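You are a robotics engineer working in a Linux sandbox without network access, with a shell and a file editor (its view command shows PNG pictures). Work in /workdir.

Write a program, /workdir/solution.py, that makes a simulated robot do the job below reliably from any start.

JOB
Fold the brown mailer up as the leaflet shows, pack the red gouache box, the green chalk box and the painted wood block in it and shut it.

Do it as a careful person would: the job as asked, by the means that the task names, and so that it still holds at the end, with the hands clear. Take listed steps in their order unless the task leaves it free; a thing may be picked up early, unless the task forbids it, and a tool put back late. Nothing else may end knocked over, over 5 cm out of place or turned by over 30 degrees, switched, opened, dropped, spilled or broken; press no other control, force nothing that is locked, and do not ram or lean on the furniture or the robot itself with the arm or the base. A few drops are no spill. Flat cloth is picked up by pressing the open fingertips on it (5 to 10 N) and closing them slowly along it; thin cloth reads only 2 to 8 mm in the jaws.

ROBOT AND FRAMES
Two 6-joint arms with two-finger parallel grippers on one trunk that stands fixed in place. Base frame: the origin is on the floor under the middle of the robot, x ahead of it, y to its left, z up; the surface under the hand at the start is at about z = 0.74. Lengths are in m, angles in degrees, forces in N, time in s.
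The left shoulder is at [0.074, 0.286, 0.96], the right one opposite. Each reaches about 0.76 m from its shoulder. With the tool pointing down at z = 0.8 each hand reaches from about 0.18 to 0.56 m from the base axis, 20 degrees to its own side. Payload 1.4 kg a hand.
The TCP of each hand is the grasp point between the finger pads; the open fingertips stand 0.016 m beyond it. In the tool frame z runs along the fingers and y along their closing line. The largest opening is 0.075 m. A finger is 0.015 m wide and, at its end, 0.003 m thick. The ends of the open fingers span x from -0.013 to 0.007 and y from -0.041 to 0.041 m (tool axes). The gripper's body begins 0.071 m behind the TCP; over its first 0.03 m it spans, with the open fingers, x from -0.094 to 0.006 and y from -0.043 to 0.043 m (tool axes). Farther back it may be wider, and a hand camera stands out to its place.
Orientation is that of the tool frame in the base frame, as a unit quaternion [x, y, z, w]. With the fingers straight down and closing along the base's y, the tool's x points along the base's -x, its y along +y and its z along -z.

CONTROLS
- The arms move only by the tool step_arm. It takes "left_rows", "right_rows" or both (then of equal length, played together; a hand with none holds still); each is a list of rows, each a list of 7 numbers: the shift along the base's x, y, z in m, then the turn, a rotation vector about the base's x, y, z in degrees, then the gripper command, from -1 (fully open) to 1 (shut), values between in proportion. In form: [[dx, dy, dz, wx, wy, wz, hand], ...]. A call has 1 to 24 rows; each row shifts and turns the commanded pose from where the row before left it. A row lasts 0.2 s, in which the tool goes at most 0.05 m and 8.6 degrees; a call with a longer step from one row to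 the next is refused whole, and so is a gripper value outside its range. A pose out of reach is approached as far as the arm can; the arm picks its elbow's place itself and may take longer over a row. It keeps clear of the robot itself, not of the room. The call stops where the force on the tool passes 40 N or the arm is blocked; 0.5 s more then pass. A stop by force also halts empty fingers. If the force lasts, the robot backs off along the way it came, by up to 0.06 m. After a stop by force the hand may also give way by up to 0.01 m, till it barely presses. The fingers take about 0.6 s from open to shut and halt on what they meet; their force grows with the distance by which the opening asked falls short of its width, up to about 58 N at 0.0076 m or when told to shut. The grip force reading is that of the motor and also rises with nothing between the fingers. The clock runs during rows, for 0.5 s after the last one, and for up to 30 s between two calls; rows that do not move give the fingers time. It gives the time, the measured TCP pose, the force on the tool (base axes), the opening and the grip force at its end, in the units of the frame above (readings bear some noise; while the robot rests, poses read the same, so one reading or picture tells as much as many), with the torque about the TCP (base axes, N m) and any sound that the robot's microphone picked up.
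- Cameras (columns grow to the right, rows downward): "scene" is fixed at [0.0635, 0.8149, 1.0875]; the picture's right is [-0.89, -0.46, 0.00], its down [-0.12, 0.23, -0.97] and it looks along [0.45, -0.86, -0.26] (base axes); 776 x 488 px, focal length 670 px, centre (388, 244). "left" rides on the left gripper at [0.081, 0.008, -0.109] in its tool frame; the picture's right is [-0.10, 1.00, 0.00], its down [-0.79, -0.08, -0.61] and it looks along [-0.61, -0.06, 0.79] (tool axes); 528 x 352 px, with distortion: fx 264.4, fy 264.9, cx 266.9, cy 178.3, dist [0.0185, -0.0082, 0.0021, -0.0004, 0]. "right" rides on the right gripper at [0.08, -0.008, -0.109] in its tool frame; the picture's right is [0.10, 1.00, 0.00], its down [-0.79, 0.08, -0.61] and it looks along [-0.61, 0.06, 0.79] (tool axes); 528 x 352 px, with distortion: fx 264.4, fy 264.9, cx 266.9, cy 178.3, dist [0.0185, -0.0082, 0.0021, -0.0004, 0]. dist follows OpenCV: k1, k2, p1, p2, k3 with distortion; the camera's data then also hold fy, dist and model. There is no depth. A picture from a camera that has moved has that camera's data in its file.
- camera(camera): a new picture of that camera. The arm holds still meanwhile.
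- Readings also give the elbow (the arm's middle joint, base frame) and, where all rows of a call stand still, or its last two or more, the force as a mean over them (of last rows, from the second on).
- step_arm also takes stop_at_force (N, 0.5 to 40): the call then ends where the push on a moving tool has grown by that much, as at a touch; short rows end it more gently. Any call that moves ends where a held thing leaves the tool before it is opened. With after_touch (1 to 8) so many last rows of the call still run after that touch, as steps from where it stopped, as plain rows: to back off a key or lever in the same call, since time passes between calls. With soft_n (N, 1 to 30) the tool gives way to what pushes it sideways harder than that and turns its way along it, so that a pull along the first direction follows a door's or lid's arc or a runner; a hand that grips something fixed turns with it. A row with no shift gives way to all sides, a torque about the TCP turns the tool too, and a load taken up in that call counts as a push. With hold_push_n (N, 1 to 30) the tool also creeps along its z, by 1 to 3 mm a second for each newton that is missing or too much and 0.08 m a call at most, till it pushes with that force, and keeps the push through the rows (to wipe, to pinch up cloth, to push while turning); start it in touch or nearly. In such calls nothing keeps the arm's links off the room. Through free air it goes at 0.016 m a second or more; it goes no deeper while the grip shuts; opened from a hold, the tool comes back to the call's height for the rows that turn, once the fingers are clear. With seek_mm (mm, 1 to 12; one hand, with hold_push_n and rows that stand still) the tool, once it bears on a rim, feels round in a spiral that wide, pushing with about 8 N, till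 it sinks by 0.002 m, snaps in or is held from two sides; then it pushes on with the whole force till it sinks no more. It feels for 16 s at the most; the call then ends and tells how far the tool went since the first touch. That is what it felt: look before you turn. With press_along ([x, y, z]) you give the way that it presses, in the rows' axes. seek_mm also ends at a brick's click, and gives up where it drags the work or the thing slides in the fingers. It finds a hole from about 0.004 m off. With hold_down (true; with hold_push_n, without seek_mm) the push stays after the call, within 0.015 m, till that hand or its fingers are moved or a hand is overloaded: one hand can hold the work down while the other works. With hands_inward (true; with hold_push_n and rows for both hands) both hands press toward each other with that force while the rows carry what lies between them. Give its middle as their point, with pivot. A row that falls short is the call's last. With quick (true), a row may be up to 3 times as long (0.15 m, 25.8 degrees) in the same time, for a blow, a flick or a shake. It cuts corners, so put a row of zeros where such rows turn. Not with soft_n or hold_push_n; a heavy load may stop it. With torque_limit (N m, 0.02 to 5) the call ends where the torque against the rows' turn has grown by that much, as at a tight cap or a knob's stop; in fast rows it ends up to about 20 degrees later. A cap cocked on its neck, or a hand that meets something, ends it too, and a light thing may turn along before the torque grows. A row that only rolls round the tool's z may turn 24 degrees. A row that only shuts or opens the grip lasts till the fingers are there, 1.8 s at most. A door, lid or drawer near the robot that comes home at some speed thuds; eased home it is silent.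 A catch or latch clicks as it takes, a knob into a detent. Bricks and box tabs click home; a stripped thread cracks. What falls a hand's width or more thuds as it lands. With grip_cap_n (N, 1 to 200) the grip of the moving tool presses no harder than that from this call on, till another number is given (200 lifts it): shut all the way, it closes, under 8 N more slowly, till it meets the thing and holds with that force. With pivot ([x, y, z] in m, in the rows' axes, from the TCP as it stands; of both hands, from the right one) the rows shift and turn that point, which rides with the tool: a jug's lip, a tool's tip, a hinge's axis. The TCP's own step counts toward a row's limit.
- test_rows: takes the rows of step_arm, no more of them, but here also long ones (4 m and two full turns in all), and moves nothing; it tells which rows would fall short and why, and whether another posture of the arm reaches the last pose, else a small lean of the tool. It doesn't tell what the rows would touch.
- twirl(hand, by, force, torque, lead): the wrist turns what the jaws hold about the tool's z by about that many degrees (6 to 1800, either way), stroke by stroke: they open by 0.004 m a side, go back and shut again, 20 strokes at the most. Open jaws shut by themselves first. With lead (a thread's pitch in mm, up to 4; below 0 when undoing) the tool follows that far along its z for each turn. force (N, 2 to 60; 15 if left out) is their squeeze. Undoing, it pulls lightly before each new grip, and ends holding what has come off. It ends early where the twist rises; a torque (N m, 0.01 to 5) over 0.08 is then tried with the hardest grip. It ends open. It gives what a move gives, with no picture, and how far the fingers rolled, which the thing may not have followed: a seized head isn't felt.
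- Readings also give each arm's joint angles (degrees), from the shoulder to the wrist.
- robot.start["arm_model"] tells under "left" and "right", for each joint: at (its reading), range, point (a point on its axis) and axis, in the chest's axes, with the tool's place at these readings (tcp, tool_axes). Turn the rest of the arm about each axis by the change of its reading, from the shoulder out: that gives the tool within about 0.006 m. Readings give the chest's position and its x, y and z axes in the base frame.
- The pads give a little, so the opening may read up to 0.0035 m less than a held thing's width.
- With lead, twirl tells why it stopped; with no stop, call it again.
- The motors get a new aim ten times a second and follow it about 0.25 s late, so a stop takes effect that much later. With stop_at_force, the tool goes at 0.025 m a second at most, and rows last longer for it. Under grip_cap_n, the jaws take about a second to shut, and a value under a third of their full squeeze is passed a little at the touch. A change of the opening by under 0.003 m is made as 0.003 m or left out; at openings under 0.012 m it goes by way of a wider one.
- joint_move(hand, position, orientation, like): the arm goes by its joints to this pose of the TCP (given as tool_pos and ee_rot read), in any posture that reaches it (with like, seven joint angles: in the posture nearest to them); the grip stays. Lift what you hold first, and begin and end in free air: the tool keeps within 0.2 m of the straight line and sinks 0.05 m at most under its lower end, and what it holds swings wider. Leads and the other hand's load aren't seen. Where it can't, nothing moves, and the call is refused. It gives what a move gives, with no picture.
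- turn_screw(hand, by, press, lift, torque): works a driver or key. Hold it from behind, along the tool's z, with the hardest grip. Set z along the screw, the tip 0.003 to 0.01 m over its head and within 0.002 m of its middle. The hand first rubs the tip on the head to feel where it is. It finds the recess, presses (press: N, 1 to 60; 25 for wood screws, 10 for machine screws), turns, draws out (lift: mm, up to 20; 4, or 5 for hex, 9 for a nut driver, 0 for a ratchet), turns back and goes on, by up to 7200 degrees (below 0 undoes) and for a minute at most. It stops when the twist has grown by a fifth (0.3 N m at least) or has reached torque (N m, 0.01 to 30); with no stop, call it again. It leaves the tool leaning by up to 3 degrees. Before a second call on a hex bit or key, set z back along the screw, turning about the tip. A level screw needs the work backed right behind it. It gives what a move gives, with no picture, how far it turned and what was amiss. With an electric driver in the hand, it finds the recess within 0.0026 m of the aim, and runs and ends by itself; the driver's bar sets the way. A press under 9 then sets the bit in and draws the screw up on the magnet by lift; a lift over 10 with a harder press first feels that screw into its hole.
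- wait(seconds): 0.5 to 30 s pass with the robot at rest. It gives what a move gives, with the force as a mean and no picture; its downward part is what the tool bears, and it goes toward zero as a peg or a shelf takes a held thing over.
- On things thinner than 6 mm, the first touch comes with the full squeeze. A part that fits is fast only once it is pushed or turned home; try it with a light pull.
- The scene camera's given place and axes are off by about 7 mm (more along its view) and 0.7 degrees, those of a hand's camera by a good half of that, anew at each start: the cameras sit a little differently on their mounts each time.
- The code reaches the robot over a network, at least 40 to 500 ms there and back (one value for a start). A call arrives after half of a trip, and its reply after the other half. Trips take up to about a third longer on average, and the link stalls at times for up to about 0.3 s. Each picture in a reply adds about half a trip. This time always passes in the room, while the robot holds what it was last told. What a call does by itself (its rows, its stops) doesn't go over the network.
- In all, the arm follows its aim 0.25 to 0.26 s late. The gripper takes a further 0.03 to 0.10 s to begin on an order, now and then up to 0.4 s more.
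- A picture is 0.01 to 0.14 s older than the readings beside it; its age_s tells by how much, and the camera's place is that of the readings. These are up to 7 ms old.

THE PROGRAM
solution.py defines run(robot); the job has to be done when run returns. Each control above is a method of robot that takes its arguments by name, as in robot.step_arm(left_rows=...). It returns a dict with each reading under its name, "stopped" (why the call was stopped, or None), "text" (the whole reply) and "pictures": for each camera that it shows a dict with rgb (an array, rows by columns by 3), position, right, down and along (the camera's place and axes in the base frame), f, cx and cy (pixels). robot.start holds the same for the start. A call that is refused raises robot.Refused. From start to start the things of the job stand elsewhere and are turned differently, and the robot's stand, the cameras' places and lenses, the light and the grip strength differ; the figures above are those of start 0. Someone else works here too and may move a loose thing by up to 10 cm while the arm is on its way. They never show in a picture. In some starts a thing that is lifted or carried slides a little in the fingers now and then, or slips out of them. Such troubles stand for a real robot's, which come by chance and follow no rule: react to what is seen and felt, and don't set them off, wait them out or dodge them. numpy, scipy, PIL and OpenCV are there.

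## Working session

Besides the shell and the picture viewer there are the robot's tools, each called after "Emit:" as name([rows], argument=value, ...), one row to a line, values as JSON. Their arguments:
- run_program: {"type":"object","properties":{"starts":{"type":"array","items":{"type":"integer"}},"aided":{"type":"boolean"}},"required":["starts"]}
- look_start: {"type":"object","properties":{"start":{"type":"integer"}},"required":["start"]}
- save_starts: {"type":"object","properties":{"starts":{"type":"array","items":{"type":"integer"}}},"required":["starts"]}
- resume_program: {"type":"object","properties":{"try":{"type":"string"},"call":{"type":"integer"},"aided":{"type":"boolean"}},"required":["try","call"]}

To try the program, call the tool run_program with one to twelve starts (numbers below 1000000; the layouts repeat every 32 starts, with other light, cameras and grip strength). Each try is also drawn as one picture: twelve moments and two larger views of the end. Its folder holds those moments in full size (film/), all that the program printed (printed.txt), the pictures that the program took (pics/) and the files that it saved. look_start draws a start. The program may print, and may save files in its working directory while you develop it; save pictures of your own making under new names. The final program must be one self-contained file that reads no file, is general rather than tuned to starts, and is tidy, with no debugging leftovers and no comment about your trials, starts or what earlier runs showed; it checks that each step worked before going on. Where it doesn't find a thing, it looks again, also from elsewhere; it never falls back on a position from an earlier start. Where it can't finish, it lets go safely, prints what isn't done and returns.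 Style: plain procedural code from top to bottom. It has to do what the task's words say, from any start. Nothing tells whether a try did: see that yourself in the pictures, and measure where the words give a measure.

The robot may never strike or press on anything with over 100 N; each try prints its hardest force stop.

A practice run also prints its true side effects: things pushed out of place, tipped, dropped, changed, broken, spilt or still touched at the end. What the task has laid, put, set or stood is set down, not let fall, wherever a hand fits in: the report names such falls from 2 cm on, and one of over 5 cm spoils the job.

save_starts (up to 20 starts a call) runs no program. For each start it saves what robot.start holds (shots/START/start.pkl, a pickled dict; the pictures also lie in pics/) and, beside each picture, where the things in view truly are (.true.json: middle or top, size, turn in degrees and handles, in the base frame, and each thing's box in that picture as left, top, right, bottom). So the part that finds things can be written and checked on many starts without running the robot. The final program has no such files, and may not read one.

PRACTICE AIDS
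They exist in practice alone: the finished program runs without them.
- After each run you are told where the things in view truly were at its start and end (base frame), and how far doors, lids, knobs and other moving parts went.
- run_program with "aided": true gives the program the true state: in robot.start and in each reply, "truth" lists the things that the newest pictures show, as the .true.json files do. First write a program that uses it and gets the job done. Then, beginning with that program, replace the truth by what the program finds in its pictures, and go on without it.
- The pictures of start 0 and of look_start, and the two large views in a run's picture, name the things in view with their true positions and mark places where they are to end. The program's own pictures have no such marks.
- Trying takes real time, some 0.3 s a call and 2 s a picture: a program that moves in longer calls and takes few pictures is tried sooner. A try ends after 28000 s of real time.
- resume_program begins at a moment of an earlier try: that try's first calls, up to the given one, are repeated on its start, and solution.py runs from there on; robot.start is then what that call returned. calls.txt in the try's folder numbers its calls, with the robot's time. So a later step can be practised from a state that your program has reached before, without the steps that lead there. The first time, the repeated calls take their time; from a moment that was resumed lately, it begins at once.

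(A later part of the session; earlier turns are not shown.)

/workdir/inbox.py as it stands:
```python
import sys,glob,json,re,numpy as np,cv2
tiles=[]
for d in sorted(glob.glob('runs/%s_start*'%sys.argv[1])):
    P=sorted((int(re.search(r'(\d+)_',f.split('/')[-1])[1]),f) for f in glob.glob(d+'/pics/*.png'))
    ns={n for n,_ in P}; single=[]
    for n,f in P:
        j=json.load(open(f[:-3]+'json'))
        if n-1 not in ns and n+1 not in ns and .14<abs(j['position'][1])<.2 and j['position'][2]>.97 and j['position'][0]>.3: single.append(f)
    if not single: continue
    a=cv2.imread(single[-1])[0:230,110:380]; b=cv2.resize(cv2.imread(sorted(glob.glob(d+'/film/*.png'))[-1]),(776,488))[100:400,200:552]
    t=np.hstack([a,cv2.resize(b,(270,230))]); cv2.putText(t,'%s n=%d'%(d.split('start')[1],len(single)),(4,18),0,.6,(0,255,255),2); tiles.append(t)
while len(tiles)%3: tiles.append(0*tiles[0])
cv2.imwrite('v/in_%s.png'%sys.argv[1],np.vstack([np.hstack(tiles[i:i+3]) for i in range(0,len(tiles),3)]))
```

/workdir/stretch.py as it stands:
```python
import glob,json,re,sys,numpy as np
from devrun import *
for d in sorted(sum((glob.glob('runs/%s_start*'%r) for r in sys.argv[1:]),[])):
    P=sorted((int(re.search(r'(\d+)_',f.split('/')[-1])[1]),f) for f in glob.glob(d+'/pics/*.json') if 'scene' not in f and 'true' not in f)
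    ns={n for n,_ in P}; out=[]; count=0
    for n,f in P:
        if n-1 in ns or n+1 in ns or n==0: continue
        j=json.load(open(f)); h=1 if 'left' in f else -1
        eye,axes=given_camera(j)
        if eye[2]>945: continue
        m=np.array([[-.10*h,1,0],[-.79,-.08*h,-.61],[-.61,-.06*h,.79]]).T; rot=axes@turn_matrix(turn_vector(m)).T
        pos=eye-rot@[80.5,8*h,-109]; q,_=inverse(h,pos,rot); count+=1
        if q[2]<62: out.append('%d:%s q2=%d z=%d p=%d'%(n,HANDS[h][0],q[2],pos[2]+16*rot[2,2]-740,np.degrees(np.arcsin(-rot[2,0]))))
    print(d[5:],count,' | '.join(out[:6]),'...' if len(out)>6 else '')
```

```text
truly, at the end (base frame, m): brown mailer right wall top middle [0.38, -0.087, 0.81], turned to 93.0 degrees (shut 90.0, open 0.0); brown mailer right outer wall middle [0.38, -0.09, 0.776], turned to 89.6 degrees (shut 90.0, open 0.0); brown mailer left wall top middle [0.403, 0.087, 0.811], turned to 84.2 degrees (shut 90.0, open 0.0); brown mailer right inner wall middle [0.381, -0.083, 0.776], turned to 86.4 degrees (shut 90.0, open 0.0); brown mailer right lid wing middle [0.384, -0.075, 0.783], turned to 99.1 degrees (shut 90.0, open 0.0); brown mailer left outer wall middle [0.404, 0.091, 0.776], turned to 89.6 degrees (shut 90.0, open 0.0); brown mailer left inner wall middle [0.403, 0.084, 0.777], turned to 95.2 degrees (shut 90.0, open 0.0); brown mailer left lid wing middle [0.403, 0.075, 0.783], turned to 98.0 degrees (shut 90.0, open 0.0); brown mailer lid middle [0.392, 0.0, 0.808], turned to 91.5 degrees (shut 90.0, open 0.0); brown mailer front wall middle [0.335, 0.008, 0.776], turned to 89.4 degrees (shut 90.0, open 0.0); brown mailer back wall middle [0.447, -0.007, 0.776], turned to 90.9 degrees (shut 90.0, open 0.0); yellow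 cloth middle [0.677, -0.475, 0.761], its own corners [[0.619, -0.45, 0.741], [0.649, -0.56, 0.741], [0.708, -0.565, 0.741], [0.772, -0.362, 0.741]], 27% lying open
truly, parts that move: brown mailer right inner wall turns from 90 (shut) to 0 (open) degrees: 0 at the start, 0 to 135.1 on the way, 86.4 at the end; brown mailer front wall turns from 90 (shut) to 0 (open) degrees: 0 at the start, 0 to 137.7 on the way, 89.4 at the end; brown mailer right wall top turns from 90 (shut) to 0 (open) degrees: 0 at the start, 0 to 94.1 on the way, 93 at the end; brown mailer right outer wall turns from 90 (shut) to 0 (open) degrees: -0 at the start, -0 to 90.4 on the way, 89.6 at the end; brown mailer left front ear turns from 90 (shut) to 0 (open) degrees: -0 at the start, -5.5 to 166.5 on the way, 89.5 at the end; brown mailer right front ear turns from 90 (shut) to 0 (open) degrees: -0 at the start, -5.5 to 171.6 on the way, 89.5 at the end; brown mailer right back ear turns from 90 (shut) to 0 (open) degrees: 0 at the start, -21.2 to 154.3 on the way, 89.5 at the end; brown mailer left outer wall turns from 90 (shut) to 0 (open) degrees: -0 at the start, -0 to 92.4 on the way, 89.6 at the end
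Done: finding the mailer
Done: making room on the table
Done: turning the blank
Done: lifting the front wall's edge
Done: folding the back wall
Done: folding the front wall
Done: turning the box
Done: folding the left ears
Done: folding the right ears
Done: locking the left side
Done: locking the right side
Done: packing the red gouache box
Done: packing the green chalk box
Done: packing the painted wood block
Done: folding the tuck
Done: folding the left wing
Done: folding the right wing
Done: shutting the lid

start 173: the program ran to its end; ended at 1182 s after 475 calls; force stops 0; side effects: none; picture: runs/087_start173/film.png
truly, at the start (base frame, m): brown mailer middle [0.433, 0.188, 0.741], turned -134.0 degrees; red gouache box middle [0.363, -0.204, 0.748], turned -156.0 degrees; brown mailer inside top [0.436, 0.185, 0.743], turned -134.0 degrees; green chalk box middle [0.493, -0.181, 0.748], turned -143.0 degrees; painted wood block middle [0.387, 0.497, 0.748], turned 135.0 degrees; brown mailer right inner wall middle [0.293, 0.045, 0.741], turned to 0.0 degrees (shut 90.0, open 0.0); brown mailer right wall top middle [0.319, 0.071, 0.741], turned to 0.0 degrees (shut 90.0, open 0.0); brown mailer right outer wall middle [0.345, 0.098, 0.741], turned to -0.0 degrees (shut 90.0, open 0.0); brown mailer right back ear middle [0.418, 0.045, 0.741], turned to 0.0 degrees (shut 90.0, open 0.0); brown mailer front wall middle [0.368, 0.252, 0.741], turned to 0.0 degrees (shut 90.0, open 0.0); brown mailer right front ear middle [0.29, 0.17, 0.741], turned to -0.0 degrees (shut 90.0, open 0.0); brown mailer right lid wing middle [0.488, -0.013, 0.741], turned to 0.0 degrees (shut 90.0, open 0.0); brown mailer left front ear middle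 [0.448, 0.331, 0.741], turned to -0.0 degrees (shut 90.0, open 0.0); brown mailer back wall middle [0.498, 0.124, 0.741], turned to -0.0 degrees (shut 90.0, open 0.0); brown mailer left outer wall middle [0.521, 0.278, 0.741], turned to -0.0 degrees (shut 90.0, open 0.0); brown mailer lid middle [0.562, 0.062, 0.741], turned to -0.0 degrees (shut 90.0, open 0.0)
truly, at the end (base frame, m): brown mailer right wall top middle [0.385, -0.092, 0.81], turned to 92.9 degrees (shut 90.0, open 0.0); brown mailer left wall top middle [0.401, 0.083, 0.811], turned to 88.8 degrees (shut 90.0, open 0.0); brown mailer right outer wall middle [0.385, -0.095, 0.776], turned to 89.6 degrees (shut 90.0, open 0.0); brown mailer left outer wall middle [0.401, 0.086, 0.776], turned to 89.6 degrees (shut 90.0, open 0.0); brown mailer right inner wall middle [0.385, -0.088, 0.776], turned to 86.4 degrees (shut 90.0, open 0.0); brown mailer right lid wing middle [0.388, -0.079, 0.783], turned to 99.1 degrees (shut 90.0, open 0.0); brown mailer left inner wall middle [0.4, 0.079, 0.777], turned to 90.6 degrees (shut 90.0, open 0.0); brown mailer left lid wing middle [0.401, 0.071, 0.783], turned to 99.4 degrees (shut 90.0, open 0.0); yellow cloth middle [0.577, -0.425, 0.761], its own corners [[0.519, -0.4, 0.741], [0.549, -0.51, 0.741], [0.608, -0.515, 0.741], [0.672, -0.313, 0.741]], 27% lying open; brown mailer lid middle [0.393, -0.004, 0.808], turned to 91.3 degrees (shut 90.0, open 0.0); brown mailer front wall middle [0.336, 0.001, 0.776], turned to 89.3 degrees (shut 90.0, open 0.0); brown mailer back wall middle [0.449, -0.009, 0.776], turned to 91.1 degrees (shut 90.0, open 0.0)
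truly, parts that move: brown mailer right inner wall turns from 90 (shut) to 0 (open) degrees: 0 at the start, 0 to 136.2 on the way, 86.4 at the end; brown mailer right wall top turns from 90 (shut) to 0 (open) degrees: 0 at the start, -0.3 to 94 on the way, 92.9 at the end; brown mailer right outer wall turns from 90 (shut) to 0 (open) degrees: -0 at the start, -0 to 90.4 on the way, 89.6 at the end; brown mailer right back ear turns from 90 (shut) to 0 (open) degrees: 0 at the start, -11.2 to 145.9 on the way, 89.5 at the end; brown mailer front wall turns from 90 (shut) to 0 (open) degrees: 0 at the start, 0 to 138.4 on the way, 89.3 at the end; brown mailer right front ear turns from 90 (shut) to 0 (open) degrees: -0 at the start, -6.9 to 171.6 on the way, 89.5 at the end; brown mailer right lid wing turns from 90 (shut) to 0 (open) degrees: 0 at the start, -0.2 to 172 on the way, 99.1 at the end; brown mailer left front ear turns from 90 (shut) to 0 (open) degrees: -0 at the start, -6.9 to 172 on the way, 89.5 at the end
Done: finding the mailer
Done: making room on the table
Done: turning the blank
Done: lifting the front wall's edge
Done: folding the back wall
Done: folding the front wall
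Done: turning the box
Done: folding the left ears
Done: folding the right ears
Done: locking the left side
Done: locking the right side
The red gouache box slipped out of the fingers
Done: packing the red gouache box
Done: packing the green chalk box
Done: packing the painted wood block
Done: folding the tuck
Done: folding the left wing
Done: folding the right wing
Done: shutting the lid

start 177: the program ran to its end; ended at 951 s after 441 calls; force stops 1, the hardest at 42 N; side effects: none; picture: runs/087_start177/film.png
truly, at the start (base frame, m): brown mailer middle [0.397, 0.11, 0.741], turned -23.0 degrees; red gouache box middle [0.337, -0.212, 0.748], turned 77.0 degrees; brown mailer inside top [0.398, 0.114, 0.743], turned -23.0 degrees; green chalk box middle [0.421, -0.168, 0.748], turned 123.0 degrees; painted wood block middle [0.332, 0.448, 0.748], turned -81.0 degrees; brown mailer left back ear middle [0.327, 0.236, 0.741], turned to 0.0 degrees (shut 90.0, open 0.0); brown mailer left outer wall middle [0.281, 0.158, 0.741], turned to -0.0 degrees (shut 90.0, open 0.0); brown mailer left wall top middle [0.246, 0.173, 0.741], turned to 0.0 degrees (shut 90.0, open 0.0); brown mailer back wall middle [0.432, 0.194, 0.741], turned to -0.0 degrees (shut 90.0, open 0.0); brown mailer left front ear middle [0.258, 0.07, 0.741], turned to -0.0 degrees (shut 90.0, open 0.0); brown mailer left lid wing middle [0.369, 0.317, 0.741], turned to 0.0 degrees (shut 90.0, open 0.0); brown mailer front wall middle [0.362, 0.026, 0.741], turned to 0.0 degrees (shut 90.0, open 0.0); brown mailer left inner wall middle [0.212, 0.187, 0.741], turned to 0.0 degrees (shut 90.0, open 0.0); brown mailer lid middle [0.466, 0.277, 0.741], turned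 to -0.0 degrees (shut 90.0, open 0.0); brown mailer right front ear middle [0.466, -0.016, 0.741], turned to -0.0 degrees (shut 90.0, open 0.0); brown mailer right back ear middle [0.535, 0.15, 0.741], turned to 0.0 degrees (shut 90.0, open 0.0)
truly, at the end (base frame, m): brown mailer left wall top middle [0.41, 0.094, 0.811], turned to 85.0 degrees (shut 90.0, open 0.0); brown mailer right wall top middle [0.397, -0.081, 0.81], turned to 93.0 degrees (shut 90.0, open 0.0); brown mailer left outer wall middle [0.41, 0.097, 0.776], turned to 89.6 degrees (shut 90.0, open 0.0); brown mailer left inner wall middle [0.409, 0.09, 0.777], turned to 94.3 degrees (shut 90.0, open 0.0); brown mailer right outer wall middle [0.397, -0.085, 0.776], turned to 89.6 degrees (shut 90.0, open 0.0); brown mailer left lid wing middle [0.41, 0.082, 0.783], turned to 98.3 degrees (shut 90.0, open 0.0); brown mailer right inner wall middle [0.397, -0.078, 0.776], turned to 86.4 degrees (shut 90.0, open 0.0); brown mailer right lid wing middle [0.4, -0.069, 0.783], turned to 98.8 degrees (shut 90.0, open 0.0); yellow cloth middle [0.577, -0.425, 0.761], its own corners [[0.519, -0.4, 0.741], [0.549, -0.51, 0.741], [0.608, -0.515, 0.741], [0.672, -0.313, 0.741]], 27% lying open; brown mailer lid middle [0.404, 0.006, 0.808], turned to 91.5 degrees (shut 90.0, open 0.0); brown mailer front wall middle [0.347, 0.01, 0.776], turned to 89.4 degrees (shut 90.0, open 0.0); brown mailer back wall middle [0.459, 0.002, 0.776], turned to 90.9 degrees (shut 90.0, open 0.0)
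truly, parts that move: brown mailer left back ear turns from 90 (shut) to 0 (open) degrees: 0 at the start, -0.7 to 160.1 on the way, 89.5 at the end; brown mailer left outer wall turns from 90 (shut) to 0 (open) degrees: -0 at the start, -0 to 93.7 on the way, 89.6 at the end; brown mailer left wall top turns from 90 (shut) to 0 (open) degrees: 0 at the start, -1.5 to 86.3 on the way, 85 at the end; brown mailer back wall turns from 90 (shut) to 0 (open) degrees: -0 at the start, -0 to 140.3 on the way, 90.9 at the end; brown mailer left front ear turns from 90 (shut) to 0 (open) degrees: -0 at the start, -4 to 171.3 on the way, 89.5 at the end; brown mailer left lid wing turns from 90 (shut) to 0 (open) degrees: 0 at the start, 0 to 172 on the way, 98.3 at the end; brown mailer front wall turns from 90 (shut) to 0 (open) degrees: 0 at the start, 0 to 136.8 on the way, 89.4 at the end; brown mailer left inner wall turns from 90 (shut) to 0 (open) degrees: 0 at the start, 0 to 124.4 on the way, 94.3 at the end
Done: finding the mailer
Done: making room on the table
Done: turning the blank
Done: lifting the front wall's edge
Done: folding the back wall
Done: folding the front wall
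Done: turning the box
Done: folding the left ears
Done: folding the right ears
Done: locking the left side
Done: locking the right side
Done: packing the red gouache box
Done: packing the green chalk box
Done: packing the painted wood block
Done: folding the tuck
Done: folding the left wing
Done: folding the right wing
Done: shutting the lid

start 178: the program ran to its end; ended at 1033 s after 484 calls; force stops 0; side effects: none; picture: runs/087_start178/film.png
truly, at the start (base frame, m): brown mailer middle [0.299, 0.093, 0.741], turned -104.0 degrees; red gouache box middle [0.241, -0.254, 0.748], turned -80.0 degrees; brown mailer inside top [0.303, 0.092, 0.743], turned -104.0 degrees; green chalk box middle [0.439, -0.213, 0.748], turned 93.0 degrees; painted wood block middle [0.315, 0.423, 0.748], turned 130.0 degrees; brown mailer left outer wall middle [0.33, 0.215, 0.741], turned to -0.0 degrees (shut 90.0, open 0.0); brown mailer left wall top middle [0.339, 0.252, 0.741], turned to 0.0 degrees (shut 90.0, open 0.0); brown mailer left inner wall middle [0.349, 0.288, 0.741], turned to 0.0 degrees (shut 90.0, open 0.0); brown mailer left front ear middle [0.24, 0.224, 0.741], turned to -0.0 degrees (shut 90.0, open 0.0); brown mailer left back ear middle [0.414, 0.18, 0.741], turned to 0.0 degrees (shut 90.0, open 0.0); brown mailer front wall middle [0.211, 0.116, 0.741], turned to 0.0 degrees (shut 90.0, open 0.0); brown mailer back wall middle [0.388, 0.071, 0.741], turned to -0.0 degrees (shut 90.0, open 0.0); brown mailer right inner wall middle [0.25, -0.101, 0.741], turned to 0.0 degrees (shut 90.0, open 0.0); brown mailer right wall top middle [0.259, -0.065, 0.741], turned to 0.0 degrees (shut 90.0, open 0.0); brown mailer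 right outer wall middle [0.268, -0.028, 0.741], turned to -0.0 degrees (shut 90.0, open 0.0); brown mailer left lid wing middle [0.5, 0.151, 0.741], turned to 0.0 degrees (shut 90.0, open 0.0)
truly, at the end (base frame, m): brown mailer right wall top middle [0.39, -0.091, 0.81], turned to 93.0 degrees (shut 90.0, open 0.0); brown mailer left wall top middle [0.404, 0.084, 0.811], turned to 85.3 degrees (shut 90.0, open 0.0); brown mailer right outer wall middle [0.389, -0.094, 0.776], turned to 89.6 degrees (shut 90.0, open 0.0); brown mailer left outer wall middle [0.405, 0.087, 0.776], turned to 89.6 degrees (shut 90.0, open 0.0); brown mailer right lid wing middle [0.392, -0.079, 0.783], turned to 97.4 degrees (shut 90.0, open 0.0); brown mailer left inner wall middle [0.404, 0.08, 0.777], turned to 94.1 degrees (shut 90.0, open 0.0); brown mailer left lid wing middle [0.405, 0.072, 0.783], turned to 97.3 degrees (shut 90.0, open 0.0); yellow cloth middle [0.527, -0.475, 0.761], its own corners [[0.469, -0.45, 0.741], [0.499, -0.56, 0.741], [0.558, -0.565, 0.741], [0.622, -0.363, 0.741]], 27% lying open; brown mailer lid middle [0.397, -0.003, 0.808], turned to 91.3 degrees (shut 90.0, open 0.0); brown mailer front wall middle [0.34, 0.001, 0.776], turned to 89.3 degrees (shut 90.0, open 0.0); brown mailer back wall middle [0.453, -0.008, 0.776], turned to 91.1 degrees (shut 90.0, open 0.0)
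truly, parts that move: brown mailer left outer wall turns from 90 (shut) to 0 (open) degrees: -0 at the start, -0 to 92 on the way, 89.6 at the end; brown mailer left wall top turns from 90 (shut) to 0 (open) degrees: 0 at the start, -3.4 to 86.6 on the way, 85.3 at the end; brown mailer left inner wall turns from 90 (shut) to 0 (open) degrees: 0 at the start, 0 to 127.2 on the way, 94.1 at the end; brown mailer left front ear turns from 90 (shut) to 0 (open) degrees: -0 at the start, -7.5 to 168.2 on the way, 89.5 at the end; brown mailer left back ear turns from 90 (shut) to 0 (open) degrees: 0 at the start, -13.5 to 161.3 on the way, 89.5 at the end; brown mailer front wall turns from 90 (shut) to 0 (open) degrees: 0 at the start, 0 to 138.7 on the way, 89.3 at the end; brown mailer back wall turns from 90 (shut) to 0 (open) degrees: -0 at the start, -0 to 141.6 on the way, 91.1 at the end; brown mailer right inner wall turns from 90 (shut) to 0 (open) degrees: 0 at the start, 0 to 136.2 on the way, 86.4 at the end
Done: finding the mailer
Done: making room on the table
Done: turning the blank
Done: lifting the front wall's edge
Done: folding the back wall
Done: folding the front wall
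Done: turning the box
Done: folding the left ears
Done: folding the right ears
Done: locking the left side
Done: locking the right side
Done: packing the red gouache box
Done: packing the green chalk box
Done: packing the painted wood block
Done: folding the tuck
Done: folding the left wing
Done: folding the right wing
Done: shutting the lid

start 179: the program ran to its end; ended at 991 s after 461 calls; force stops 0; side effects: none; picture: runs/087_start179/film.png
truly, at the start (base frame, m): brown mailer middle [0.408, 0.02, 0.741], turned -92.0 degrees; red gouache box middle [0.306, -0.337, 0.748], turned -98.0 degrees; brown mailer inside top [0.412, 0.02, 0.743], turned -92.0 degrees; green chalk box middle [0.552, -0.372, 0.748], turned -66.0 degrees; painted wood block middle [0.466, 0.36, 0.748], turned -122.0 degrees; brown mailer right inner wall middle [0.4, -0.18, 0.741], turned to 0.0 degrees (shut 90.0, open 0.0); brown mailer right wall top middle [0.402, -0.143, 0.741], turned to 0.0 degrees (shut 90.0, open 0.0); brown mailer right front ear middle [0.314, -0.089, 0.741], turned to -0.0 degrees (shut 90.0, open 0.0); brown mailer right outer wall middle [0.403, -0.105, 0.741], turned to -0.0 degrees (shut 90.0, open 0.0); brown mailer left front ear middle [0.323, 0.136, 0.741], turned to -0.0 degrees (shut 90.0, open 0.0); brown mailer front wall middle [0.318, 0.024, 0.741], turned to 0.0 degrees (shut 90.0, open 0.0); brown mailer right back ear middle [0.493, -0.096, 0.741], turned to 0.0 degrees (shut 90.0, open 0.0); brown mailer left outer wall middle [0.413, 0.146, 0.741], turned to -0.0 degrees (shut 90.0, open 0.0); brown mailer left wall top middle [0.414, 0.183, 0.741], turned to 0.0 degrees (shut 90.0, open 0.0); brown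 mailer left inner wall middle [0.416, 0.221, 0.741], turned to 0.0 degrees (shut 90.0, open 0.0); brown mailer left back ear middle [0.502, 0.129, 0.741], turned to 0.0 degrees (shut 90.0, open 0.0)
truly, at the end (base frame, m): brown mailer right wall top middle [0.399, -0.087, 0.81], turned to 90.9 degrees (shut 90.0, open 0.0); brown mailer left wall top middle [0.413, 0.088, 0.811], turned to 85.8 degrees (shut 90.0, open 0.0); brown mailer right outer wall middle [0.399, -0.09, 0.776], turned to 89.6 degrees (shut 90.0, open 0.0); brown mailer left outer wall middle [0.413, 0.091, 0.776], turned to 89.6 degrees (shut 90.0, open 0.0); brown mailer right inner wall middle [0.399, -0.083, 0.776], turned to 88.5 degrees (shut 90.0, open 0.0); brown mailer left inner wall middle [0.412, 0.084, 0.777], turned to 93.6 degrees (shut 90.0, open 0.0); brown mailer right lid wing middle [0.401, -0.075, 0.783], turned to 97.8 degrees (shut 90.0, open 0.0); brown mailer left lid wing middle [0.413, 0.076, 0.783], turned to 97.9 degrees (shut 90.0, open 0.0); brown mailer lid middle [0.406, 0.0, 0.808], turned to 91.4 degrees (shut 90.0, open 0.0); brown mailer front wall middle [0.349, 0.005, 0.776], turned to 89.3 degrees (shut 90.0, open 0.0); brown mailer tuck flap middle [0.352, 0.005, 0.775], turned to 88.2 degrees (shut 90.0, open 0.0); brown mailer back wall middle [0.461, -0.004, 0.776], turned to 91.0 degrees (shut 90.0, open 0.0); yellow cloth middle [0.627, -0.575, 0.761], its own corners [[0.569, -0.55, 0.741], [0.599, -0.66, 0.741], [0.658, -0.665, 0.741], [0.722, -0.463, 0.741]], 27% lying open; blue t-shirt middle [0.631, 0.588, 0.772], its own corners (two of the hem, then the upper outer ends) [[0.636, 0.509, 0.741], [0.627, 0.581, 0.741], [0.729, 0.637, 0.741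], [0.554, 0.533, 0.741]], the middle of its top edge [0.653, 0.672, 0.745], 21% lying open
truly, parts that move: brown mailer right inner wall turns from 90 (shut) to 0 (open) degrees: 0 at the start, 0 to 132.3 on the way, 88.5 at the end; brown mailer right wall top turns from 90 (shut) to 0 (open) degrees: 0 at the start, -1.4 to 91.2 on the way, 90.9 at the end; brown mailer right front ear turns from 90 (shut) to 0 (open) degrees: -0 at the start, -6.6 to 169.8 on the way, 89.5 at the end; brown mailer right outer wall turns from 90 (shut) to 0 (open) degrees: -0 at the start, -0 to 90.4 on the way, 89.6 at the end; brown mailer left front ear turns from 90 (shut) to 0 (open) degrees: -0 at the start, -6.6 to 168.2 on the way, 89.5 at the end; brown mailer front wall turns from 90 (shut) to 0 (open) degrees: 0 at the start, 0 to 138.3 on the way, 89.3 at the end; brown mailer right back ear turns from 90 (shut) to 0 (open) degrees: 0 at the start, -10.8 to 151.5 on the way, 89.5 at the end; brown mailer left outer wall turns from 90 (shut) to 0 (open) degrees: -0 at the start, -0 to 93.7 on the way, 89.6 at the end
Done: finding the mailer
Done: making room on the table
Done: turning the blank
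Done: lifting the front wall's edge
Done: folding the back wall
Done: folding the front wall
Done: turning the box
Done: folding the left ears
Done: folding the right ears
Done: locking the left side
Done: locking the right side
Done: packing the red gouache box
Done: packing the green chalk box
Done: packing the painted wood block
Done: folding the tuck
Done: folding the left wing
Done: folding the right wing
Done: shutting the lid

start 182: the program ran to its end; ended at 1084 s after 520 calls; force stops 1, the hardest at 40 N; side effects: none; picture: runs/087_start182/film.png
truly, at the start (base frame, m): brown mailer middle [0.5, 0.079, 0.741], turned -136.0 degrees; red gouache box middle [0.36, -0.296, 0.748], turned 22.0 degrees; brown mailer inside top [0.503, 0.076, 0.743], turned -136.0 degrees; green chalk box middle [0.593, -0.301, 0.748], turned -74.0 degrees; painted wood block middle [0.478, 0.335, 0.748], turned -82.0 degrees; brown mailer right front ear middle [0.357, 0.065, 0.741], turned to -0.0 degrees (shut 90.0, open 0.0); brown mailer right wall top middle [0.382, -0.035, 0.741], turned to 0.0 degrees (shut 90.0, open 0.0); brown mailer right outer wall middle [0.41, -0.008, 0.741], turned to -0.0 degrees (shut 90.0, open 0.0); brown mailer right inner wall middle [0.356, -0.06, 0.741], turned to 0.0 degrees (shut 90.0, open 0.0); brown mailer front wall middle [0.437, 0.144, 0.741], turned to 0.0 degrees (shut 90.0, open 0.0); brown mailer right back ear middle [0.481, -0.064, 0.741], turned to 0.0 degrees (shut 90.0, open 0.0); brown mailer left front ear middle [0.518, 0.222, 0.741], turned to -0.0 degrees (shut 90.0, open 0.0); brown mailer back wall middle [0.563, 0.014, 0.741], turned to -0.0 degrees (shut 90.0, open 0.0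); brown mailer left outer wall middle [0.59, 0.166, 0.741], turned to -0.0 degrees (shut 90.0, open 0.0)
truly, at the end (base frame, m): brown mailer right wall top middle [0.391, -0.09, 0.81], turned to 93.0 degrees (shut 90.0, open 0.0); brown mailer left wall top middle [0.398, 0.086, 0.811], turned to 84.5 degrees (shut 90.0, open 0.0); brown mailer right outer wall middle [0.391, -0.093, 0.776], turned to 89.6 degrees (shut 90.0, open 0.0); brown mailer left outer wall middle [0.398, 0.089, 0.776], turned to 89.6 degrees (shut 90.0, open 0.0); brown mailer left inner wall middle [0.398, 0.082, 0.777], turned to 94.9 degrees (shut 90.0, open 0.0); brown mailer right inner wall middle [0.392, -0.086, 0.776], turned to 86.4 degrees (shut 90.0, open 0.0); brown mailer right lid wing middle [0.393, -0.078, 0.783], turned to 97.7 degrees (shut 90.0, open 0.0); brown mailer left lid wing middle [0.399, 0.074, 0.783], turned to 96.9 degrees (shut 90.0, open 0.0); brown mailer lid middle [0.395, -0.002, 0.808], turned to 91.3 degrees (shut 90.0, open 0.0); brown mailer front wall middle [0.338, 0.0, 0.776], turned to 89.3 degrees (shut 90.0, open 0.0); brown mailer back wall middle [0.451, -0.004, 0.776], turned to 91.1 degrees (shut 90.0, open 0.0)
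truly, parts that move: brown mailer right front ear turns from 90 (shut) to 0 (open) degrees: -0 at the start, -7.6 to 168.8 on the way, 89.5 at the end; brown mailer right wall top turns from 90 (shut) to 0 (open) degrees: 0 at the start, -0.5 to 94 on the way, 93 at the end; brown mailer right outer wall turns from 90 (shut) to 0 (open) degrees: -0 at the start, -0 to 90.4 on the way, 89.6 at the end; brown mailer right inner wall turns from 90 (shut) to 0 (open) degrees: 0 at the start, 0 to 132.7 on the way, 86.4 at the end; brown mailer front wall turns from 90 (shut) to 0 (open) degrees: 0 at the start, 0 to 138.7 on the way, 89.3 at the end; brown mailer right back ear turns from 90 (shut) to 0 (open) degrees: 0 at the start, -9 to 147.3 on the way, 89.5 at the end; brown mailer left front ear turns from 90 (shut) to 0 (open) degrees: -0 at the start, -7.6 to 169.2 on the way, 89.5 at the end; brown mailer back wall turns from 90 (shut) to 0 (open) degrees: -0 at the start, -0 to 139.4 on the way, 91.1 at the end
Done: finding the mailer
Done: making room on the table
Done: turning the blank
Done: lifting the front wall's edge
Done: folding the back wall
Done: folding the front wall
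Done: turning the box
Done: folding the left ears
Done: folding the right ears
Done: locking the left side
Done: locking the right side
Done: packing the red gouache box
Done: packing the green chalk box
Done: packing the painted wood block
Done: folding the tuck
Done: folding the left wing
Done: folding the right wing
Done: shutting the lid

start 183: the program ran to its end; ended at 956 s after 442 calls; force stops 0; side effects: none; picture: runs/087_start183/film.png
truly, at the start (base frame, m): brown mailer middle [0.32, 0.168, 0.741], turned -131.0 degrees; red gouache box middle [0.222, -0.162, 0.748], turned -136.0 degrees; brown mailer inside top [0.323, 0.165, 0.743], turned -131.0 degrees; green chalk box middle [0.351, -0.154, 0.748], turned -6.0 degrees; painted wood block middle [0.287, 0.491, 0.748], turned -59.0 degrees; brown mailer right back ear middle [0.315, 0.024, 0.741], turned to 0.0 degrees (shut 90.0, open 0.0); brown mailer right wall top middle [0.214, 0.044, 0.741], turned to 0.0 degrees (shut 90.0, open 0.0); brown mailer right outer wall middle [0.239, 0.073, 0.741], turned to -0.0 degrees (shut 90.0, open 0.0); brown mailer right inner wall middle [0.19, 0.016, 0.741], turned to 0.0 degrees (shut 90.0, open 0.0); brown mailer right lid wing middle [0.388, -0.03, 0.741], turned to 0.0 degrees (shut 90.0, open 0.0); brown mailer left front ear middle [0.326, 0.312, 0.741], turned to -0.0 degrees (shut 90.0, open 0.0); brown mailer front wall middle [0.252, 0.227, 0.741], turned to 0.0 degrees (shut 90.0, open 0.0); brown mailer back wall middle [0.39, 0.108, 0.741], turned to -0.0 degrees (shut 90.0, open 0.0); brown mailer left outer wall middle [0.402, 0.263, 0.741], turned to -0.0 degrees (shut 90.0, open 0.0); brown mailer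 right front ear middle [0.179, 0.141, 0.741], turned to -0.0 degrees (shut 90.0, open 0.0); brown mailer lid middle [0.457, 0.05, 0.741], turned to -0.0 degrees (shut 90.0, open 0.0)
truly, at the end (base frame, m): brown mailer right wall top middle [0.393, -0.087, 0.811], turned to 86.2 degrees (shut 90.0, open 0.0); brown mailer left wall top middle [0.411, 0.087, 0.811], turned to 85.9 degrees (shut 90.0, open 0.0); brown mailer right outer wall middle [0.393, -0.091, 0.776], turned to 89.6 degrees (shut 90.0, open 0.0); brown mailer left outer wall middle [0.411, 0.091, 0.776], turned to 89.6 degrees (shut 90.0, open 0.0); yellow cloth middle [0.526, -0.431, 0.758], its own corners [[0.471, -0.408, 0.741], [0.503, -0.516, 0.741], [0.564, -0.528, 0.741], [0.619, -0.314, 0.741]], 27% lying open; brown mailer right inner wall middle [0.394, -0.083, 0.777], turned to 93.2 degrees (shut 90.0, open 0.0); brown mailer left inner wall middle [0.41, 0.084, 0.777], turned to 93.5 degrees (shut 90.0, open 0.0); brown mailer right lid wing middle [0.396, -0.076, 0.783], turned to 97.4 degrees (shut 90.0, open 0.0); brown mailer left lid wing middle [0.411, 0.076, 0.783], turned to 97.6 degrees (shut 90.0, open 0.0); brown mailer lid middle [0.402, 0.0, 0.808], turned to 91.4 degrees (shut 90.0, open 0.0); brown mailer front wall middle [0.346, 0.006, 0.776], turned to 89.3 degrees (shut 90.0, open 0.0); brown mailer back wall middle [0.458, -0.006, 0.776], turned to 91.0 degrees (shut 90.0, open 0.0)
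truly, parts that move: brown mailer right back ear turns from 90 (shut) to 0 (open) degrees: 0 at the start, -0.9 to 145.9 on the way, 89.5 at the end; brown mailer right wall top turns from 90 (shut) to 0 (open) degrees: 0 at the start, -1.4 to 86.5 on the way, 86.2 at the end; brown mailer right outer wall turns from 90 (shut) to 0 (open) degrees: -0 at the start, -0 to 90.4 on the way, 89.6 at the end; brown mailer right inner wall turns from 90 (shut) to 0 (open) degrees: 0 at the start, 0 to 131.8 on the way, 93.2 at the end; brown mailer right lid wing turns from 90 (shut) to 0 (open) degrees: 0 at the start, 0 to 172 on the way, 97.4 at the end; brown mailer left front ear turns from 90 (shut) to 0 (open) degrees: -0 at the start, -7.1 to 171 on the way, 89.5 at the end; brown mailer front wall turns from 90 (shut) to 0 (open) degrees: 0 at the start, 0 to 138.5 on the way, 89.3 at the end; brown mailer back wall turns from 90 (shut) to 0 (open) degrees: -0 at the start, -0 to 139.9 on the way, 91 at the end
Done: finding the mailer
Done: making room on the table
Done: turning the blank
Done: lifting the front wall's edge
Done: folding the back wall
Done: folding the front wall
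Done: turning the box
Done: folding the left ears
Done: folding the right ears
Done: locking the left side
Done: locking the right side
Done: packing the red gouache box
Done: packing the green chalk box
Done: packing the painted wood block
Done: folding the tuck
Done: folding the left wing
Done: folding the right wing
Done: shutting the lid

start 185: the program ran to its end; ended at 954 s after 440 calls; force stops 0; side effects: none; picture: runs/087_start185/film.png
truly, at the start (base frame, m): brown mailer middle [0.405, 0.103, 0.741], turned -127.0 degrees; red gouache box middle [0.272, -0.252, 0.748], turned -105.0 degrees; brown mailer inside top [0.408, 0.101, 0.743], turned -127.0 degrees; green chalk box middle [0.492, -0.27, 0.748], turned -72.0 degrees; painted wood block middle [0.377, 0.397, 0.748], turned -13.0 degrees; brown mailer front wall middle [0.332, 0.157, 0.741], turned to 0.0 degrees (shut 90.0, open 0.0); brown mailer left front ear middle [0.4, 0.247, 0.741], turned to -0.0 degrees (shut 90.0, open 0.0); brown mailer left outer wall middle [0.48, 0.204, 0.741], turned to -0.0 degrees (shut 90.0, open 0.0); brown mailer right front ear middle [0.266, 0.066, 0.741], turned to -0.0 degrees (shut 90.0, open 0.0); brown mailer left wall top middle [0.502, 0.234, 0.741], turned to 0.0 degrees (shut 90.0, open 0.0); brown mailer right inner wall middle [0.286, -0.058, 0.741], turned to 0.0 degrees (shut 90.0, open 0.0); brown mailer right wall top middle [0.308, -0.028, 0.741], turned to 0.0 degrees (shut 90.0, open 0.0); brown mailer left inner wall middle [0.524, 0.264, 0.741], turned to 0.0 degrees (shut 90.0, open 0.0); brown mailer right outer wall middle [0.33, 0.002, 0.741], turned to -0.0 degrees (shut 90.0, open 0.0); brown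 mailer right back ear middle [0.41, -0.041, 0.741], turned to 0.0 degrees (shut 90.0, open 0.0); brown mailer back wall middle [0.478, 0.049, 0.741], turned to -0.0 degrees (shut 90.0, open 0.0)
truly, at the end (base frame, m): brown mailer right wall top middle [0.404, -0.09, 0.81], turned to 93.1 degrees (shut 90.0, open 0.0); brown mailer left wall top middle [0.411, 0.085, 0.81], turned to 93.2 degrees (shut 90.0, open 0.0); brown mailer right outer wall middle [0.404, -0.094, 0.776], turned to 89.6 degrees (shut 90.0, open 0.0); brown mailer left outer wall middle [0.411, 0.088, 0.776], turned to 89.6 degrees (shut 90.0, open 0.0); brown mailer right inner wall middle [0.405, -0.086, 0.776], turned to 86.3 degrees (shut 90.0, open 0.0); brown mailer left inner wall middle [0.411, 0.081, 0.776], turned to 86.2 degrees (shut 90.0, open 0.0); brown mailer right lid wing middle [0.406, -0.079, 0.783], turned to 97.9 degrees (shut 90.0, open 0.0); brown mailer left lid wing middle [0.412, 0.073, 0.783], turned to 98.0 degrees (shut 90.0, open 0.0); brown mailer lid middle [0.408, -0.003, 0.808], turned to 91.4 degrees (shut 90.0, open 0.0); brown mailer front wall middle [0.351, -0.001, 0.776], turned to 89.3 degrees (shut 90.0, open 0.0); yellow cloth middle [0.577, -0.525, 0.761], its own corners [[0.519, -0.5, 0.741], [0.549, -0.61, 0.741], [0.608, -0.615, 0.741], [0.672, -0.413, 0.741]], 27% lying open; brown mailer back wall middle [0.463, -0.005, 0.776], turned to 91.0 degrees (shut 90.0, open 0.0); blue t-shirt middle [0.581, 0.638, 0.772], its own corners (two of the hem, then the upper outer ends) [[0.586, 0.559, 0.741], [0.577, 0.631, 0.741], [0.679, 0.687, 0.741], [0.504, 0.583, 0.741]], the middle of its top edge [0.603, 0.722, 0.745], 21% lying open
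truly, parts that move: brown mailer front wall turns from 90 (shut) to 0 (open) degrees: 0 at the start, 0 to 137.7 on the way, 89.3 at the end; brown mailer left front ear turns from 90 (shut) to 0 (open) degrees: -0 at the start, -5.5 to 171.7 on the way, 89.5 at the end; brown mailer left outer wall turns from 90 (shut) to 0 (open) degrees: -0 at the start, -0 to 93.8 on the way, 89.6 at the end; brown mailer right front ear turns from 90 (shut) to 0 (open) degrees: -0 at the start, -5.5 to 168.2 on the way, 89.5 at the end; brown mailer left wall top turns from 90 (shut) to 0 (open) degrees: 0 at the start, -0.2 to 94 on the way, 93.2 at the end; brown mailer right inner wall turns from 90 (shut) to 0 (open) degrees: 0 at the start, -0.1 to 133.2 on the way, 86.3 at the end; brown mailer right wall top turns from 90 (shut) to 0 (open) degrees: 0 at the start, -0.4 to 94 on the way, 93.1 at the end; brown mailer left inner wall turns from 90 (shut) to 0 (open) degrees: 0 at the start, 0 to 131 on the way, 86.2 at the end
Done: finding the mailer
Done: making room on the table
Done: turning the blank
Done: lifting the front wall's edge
Done: folding the back wall
Done: folding the front wall
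Done: turning the box
Done: folding the left ears
Done: folding the right ears
Done: locking the left side
Done: locking the right side
Done: packing the red gouache box
Done: packing the green chalk box
Done: packing the painted wood block
Done: folding the tuck
Done: folding the left wing
Done: folding the right wing
Done: shutting the lid

start 186: the program ran to its end; ended at 1089 s after 461 calls; force stops 0; side effects: none; picture: runs/087_start186/film.png
truly, at the start (base frame, m): brown mailer middle [0.416, -0.035, 0.741], turned -79.0 degrees; red gouache box middle [0.329, -0.369, 0.748], turned -175.0 degrees; brown mailer inside top [0.42, -0.034, 0.743], turned -79.0 degrees; green chalk box middle [0.482, -0.409, 0.748], turned 159.0 degrees; painted wood block middle [0.448, 0.294, 0.748], turned -103.0 degrees; brown mailer right front ear middle [0.35, -0.163, 0.741], turned to -0.0 degrees (shut 90.0, open 0.0); brown mailer right inner wall middle [0.456, -0.232, 0.741], turned to 0.0 degrees (shut 90.0, open 0.0); brown mailer right wall top middle [0.448, -0.195, 0.741], turned to 0.0 degrees (shut 90.0, open 0.0); brown mailer right outer wall middle [0.441, -0.158, 0.741], turned to -0.0 degrees (shut 90.0, open 0.0); blue t-shirt middle [0.631, 0.538, 0.772], its own corners (two of the hem, then the upper outer ends) [[0.635, 0.459, 0.741], [0.627, 0.531, 0.741], [0.729, 0.587, 0.741], [0.554, 0.483, 0.741]], the middle of its top edge [0.653, 0.622, 0.745], 21% lying open; brown mailer front wall middle [0.327, -0.053, 0.741], turned to 0.0 degrees (shut 90.0, open 0.0); brown mailer left inner wall middle [0.376, 0.161, 0.741], turned to 0.0 degrees (shut 90.0, open 0.0); brown mailer right back ear middle [0.526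, -0.128, 0.741], turned to 0.0 degrees (shut 90.0, open 0.0); brown mailer left wall top middle [0.383, 0.125, 0.741], turned to 0.0 degrees (shut 90.0, open 0.0); brown mailer left front ear middle [0.305, 0.057, 0.741], turned to -0.0 degrees (shut 90.0, open 0.0); brown mailer back wall middle [0.505, -0.017, 0.741], turned to -0.0 degrees (shut 90.0, open 0.0)
truly, at the end (base frame, m): brown mailer right wall top middle [0.39, -0.089, 0.81], turned to 93.1 degrees (shut 90.0, open 0.0); brown mailer left wall top middle [0.407, 0.086, 0.81], turned to 93.1 degrees (shut 90.0, open 0.0); brown mailer right outer wall middle [0.39, -0.092, 0.776], turned to 89.6 degrees (shut 90.0, open 0.0); brown mailer right inner wall middle [0.39, -0.085, 0.776], turned to 86.3 degrees (shut 90.0, open 0.0); brown mailer left outer wall middle [0.407, 0.089, 0.776], turned to 89.6 degrees (shut 90.0, open 0.0); brown mailer right lid wing middle [0.393, -0.078, 0.783], turned to 97.0 degrees (shut 90.0, open 0.0); brown mailer left inner wall middle [0.407, 0.082, 0.776], turned to 86.3 degrees (shut 90.0, open 0.0); brown mailer left lid wing middle [0.408, 0.074, 0.783], turned to 97.7 degrees (shut 90.0, open 0.0); brown mailer lid middle [0.399, -0.002, 0.808], turned to 91.4 degrees (shut 90.0, open 0.0); brown mailer front wall middle [0.342, 0.004, 0.776], turned to 89.4 degrees (shut 90.0, open 0.0); brown mailer back wall middle [0.454, -0.007, 0.776], turned to 91.0 degrees (shut 90.0, open 0.0); blue t-shirt middle [0.631, 0.538, 0.772], its own corners (two of the hem, then the upper outer ends) [[0.635, 0.459, 0.741], [0.627, 0.531, 0.741], [0.729, 0.587, 0.741], [0.554, 0.483, 0.741]], the middle of its top edge [0.653, 0.622, 0.745], 21% lying open
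truly, parts that move: brown mailer right front ear turns from 90 (shut) to 0 (open) degrees: -0 at the start, -7.4 to 172 on the way, 89.5 at the end; brown mailer right inner wall turns from 90 (shut) to 0 (open) degrees: 0 at the start, 0 to 133.7 on the way, 86.3 at the end; brown mailer right wall top turns from 90 (shut) to 0 (open) degrees: 0 at the start, -0.9 to 94.1 on the way, 93.1 at the end; brown mailer right outer wall turns from 90 (shut) to 0 (open) degrees: -0 at the start, -0 to 90.4 on the way, 89.6 at the end; brown mailer front wall turns from 90 (shut) to 0 (open) degrees: 0 at the start, 0 to 138.6 on the way, 89.4 at the end; brown mailer left inner wall turns from 90 (shut) to 0 (open) degrees: 0 at the start, 0 to 134.5 on the way, 86.3 at the end; brown mailer right back ear turns from 90 (shut) to 0 (open) degrees: 0 at the start, -14.8 to 154.7 on the way, 89.5 at the end; brown mailer left wall top turns from 90 (shut) to 0 (open) degrees: 0 at the start, -0.9 to 94.1 on the way, 93.1 at the end
Done: finding the mailer
Done: making room on the table
Done: turning the blank
Done: lifting the front wall's edge
Done: folding the back wall
Done: folding the front wall
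Done: turning the box
Done: folding the left ears
Done: folding the right ears
Done: locking the left side
Done: locking the right side
Done: packing the red gouache box
Done: packing the green chalk box
Done: packing the painted wood block
Done: folding the tuck
Done: folding the left wing
Done: folding the right wing
Done: shutting the lid

start 202: the program ran to its end; ended at 951 s after 465 calls; force stops 0; side effects: none; picture: runs/087_start202/film.png
truly, at the start (base frame, m): brown mailer middle [0.452, 0.107, 0.741], turned -124.0 degrees; red gouache box middle [0.439, -0.248, 0.748], turned -102.0 degrees; brown mailer inside top [0.455, 0.105, 0.743], turned -124.0 degrees; green chalk box middle [0.592, -0.261, 0.748], turned 109.0 degrees; painted wood block middle [0.431, 0.42, 0.748], turned -139.0 degrees; brown mailer right inner wall middle [0.34, -0.059, 0.741], turned to 0.0 degrees (shut 90.0, open 0.0); brown mailer right wall top middle [0.36, -0.028, 0.741], turned to 0.0 degrees (shut 90.0, open 0.0); brown mailer front wall middle [0.377, 0.158, 0.741], turned to 0.0 degrees (shut 90.0, open 0.0); brown mailer right outer wall middle [0.382, 0.003, 0.741], turned to -0.0 degrees (shut 90.0, open 0.0); brown mailer left front ear middle [0.441, 0.251, 0.741], turned to -0.0 degrees (shut 90.0, open 0.0); brown mailer right front ear middle [0.315, 0.064, 0.741], turned to -0.0 degrees (shut 90.0, open 0.0); brown mailer right back ear middle [0.463, -0.036, 0.741], turned to 0.0 degrees (shut 90.0, open 0.0); brown mailer left outer wall middle [0.522, 0.211, 0.741], turned to -0.0 degrees (shut 90.0, open 0.0); brown mailer left wall top middle [0.543, 0.243, 0.741], turned to 0.0 degrees (shut 90.0, open 0.0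); brown mailer right lid wing middle [0.542, -0.081, 0.741], turned to 0.0 degrees (shut 90.0, open 0.0); brown mailer left inner wall middle [0.564, 0.273, 0.741], turned to 0.0 degrees (shut 90.0, open 0.0)
truly, at the end (base frame, m): brown mailer right wall top middle [0.377, -0.088, 0.81], turned to 93.4 degrees (shut 90.0, open 0.0); brown mailer right outer wall middle [0.376, -0.091, 0.776], turned to 89.6 degrees (shut 90.0, open 0.0); brown mailer left wall top middle [0.401, 0.085, 0.81], turned to 92.9 degrees (shut 90.0, open 0.0); brown mailer right inner wall middle [0.377, -0.084, 0.776], turned to 86.0 degrees (shut 90.0, open 0.0); brown mailer right lid wing middle [0.38, -0.077, 0.783], turned to 97.2 degrees (shut 90.0, open 0.0); brown mailer left outer wall middle [0.402, 0.089, 0.776], turned to 89.6 degrees (shut 90.0, open 0.0); brown mailer left inner wall middle [0.401, 0.082, 0.776], turned to 86.5 degrees (shut 90.0, open 0.0); brown mailer left lid wing middle [0.401, 0.074, 0.783], turned to 97.5 degrees (shut 90.0, open 0.0); brown mailer lid middle [0.389, -0.001, 0.808], turned to 91.4 degrees (shut 90.0, open 0.0); brown mailer front wall middle [0.333, 0.007, 0.776], turned to 89.3 degrees (shut 90.0, open 0.0); brown mailer back wall middle [0.444, -0.009, 0.776], turned to 91.0 degrees (shut 90.0, open 0.0); yellow cloth middle [0.677, -0.475, 0.761], its own corners [[0.619, -0.45, 0.741], [0.649, -0.56, 0.741], [0.708, -0.565, 0.741], [0.772, -0.363, 0.741]], 27% lying open
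truly, parts that move: brown mailer right inner wall turns from 90 (shut) to 0 (open) degrees: 0 at the start, -0.4 to 134.7 on the way, 86 at the end; brown mailer right wall top turns from 90 (shut) to 0 (open) degrees: 0 at the start, -0.7 to 94 on the way, 93.4 at the end; brown mailer front wall turns from 90 (shut) to 0 (open) degrees: 0 at the start, 0 to 137.2 on the way, 89.3 at the end; brown mailer right outer wall turns from 90 (shut) to 0 (open) degrees: -0 at the start, -0 to 90.4 on the way, 89.6 at the end; brown mailer left front ear turns from 90 (shut) to 0 (open) degrees: -0 at the start, -4.7 to 169.4 on the way, 89.5 at the end; brown mailer right front ear turns from 90 (shut) to 0 (open) degrees: -0 at the start, -4.7 to 168.9 on the way, 89.5 at the end; brown mailer right back ear turns from 90 (shut) to 0 (open) degrees: 0 at the start, -10.6 to 159.1 on the way, 89.5 at the end; brown mailer left outer wall turns from 90 (shut) to 0 (open) degrees: -0 at the start, -0 to 93.7 on the way, 89.6 at the end
Done: finding the mailer
Done: making room on the table
Done: turning the blank
Done: lifting the front wall's edge
Done: folding the back wall
Done: folding the front wall
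Done: turning the box
Done: folding the left ears
Done: folding the right ears
Done: locking the left side
Done: locking the right side
Done: packing the red gouache box
Done: packing the green chalk box
Done: packing the painted wood block
Done: folding the tuck
Done: folding the left wing
Done: folding the right wing
Done: shutting the lid
```

```bash
cd /workdir; python3 inbox.py 087; python3 stretch.py 087
```

```text
087_start164 5  
087_start169 4 375:r q2=57 z=55 p=31 
087_start170 5  
087_start173 7  
087_start177 6  
087_start178 6  
087_start179 7  
087_start182 7 433:r q2=55 z=46 p=32 
087_start183 5  
087_start185 5  
087_start186 5  
087_start202 5 379:r q2=51 z=48 p=23 
```

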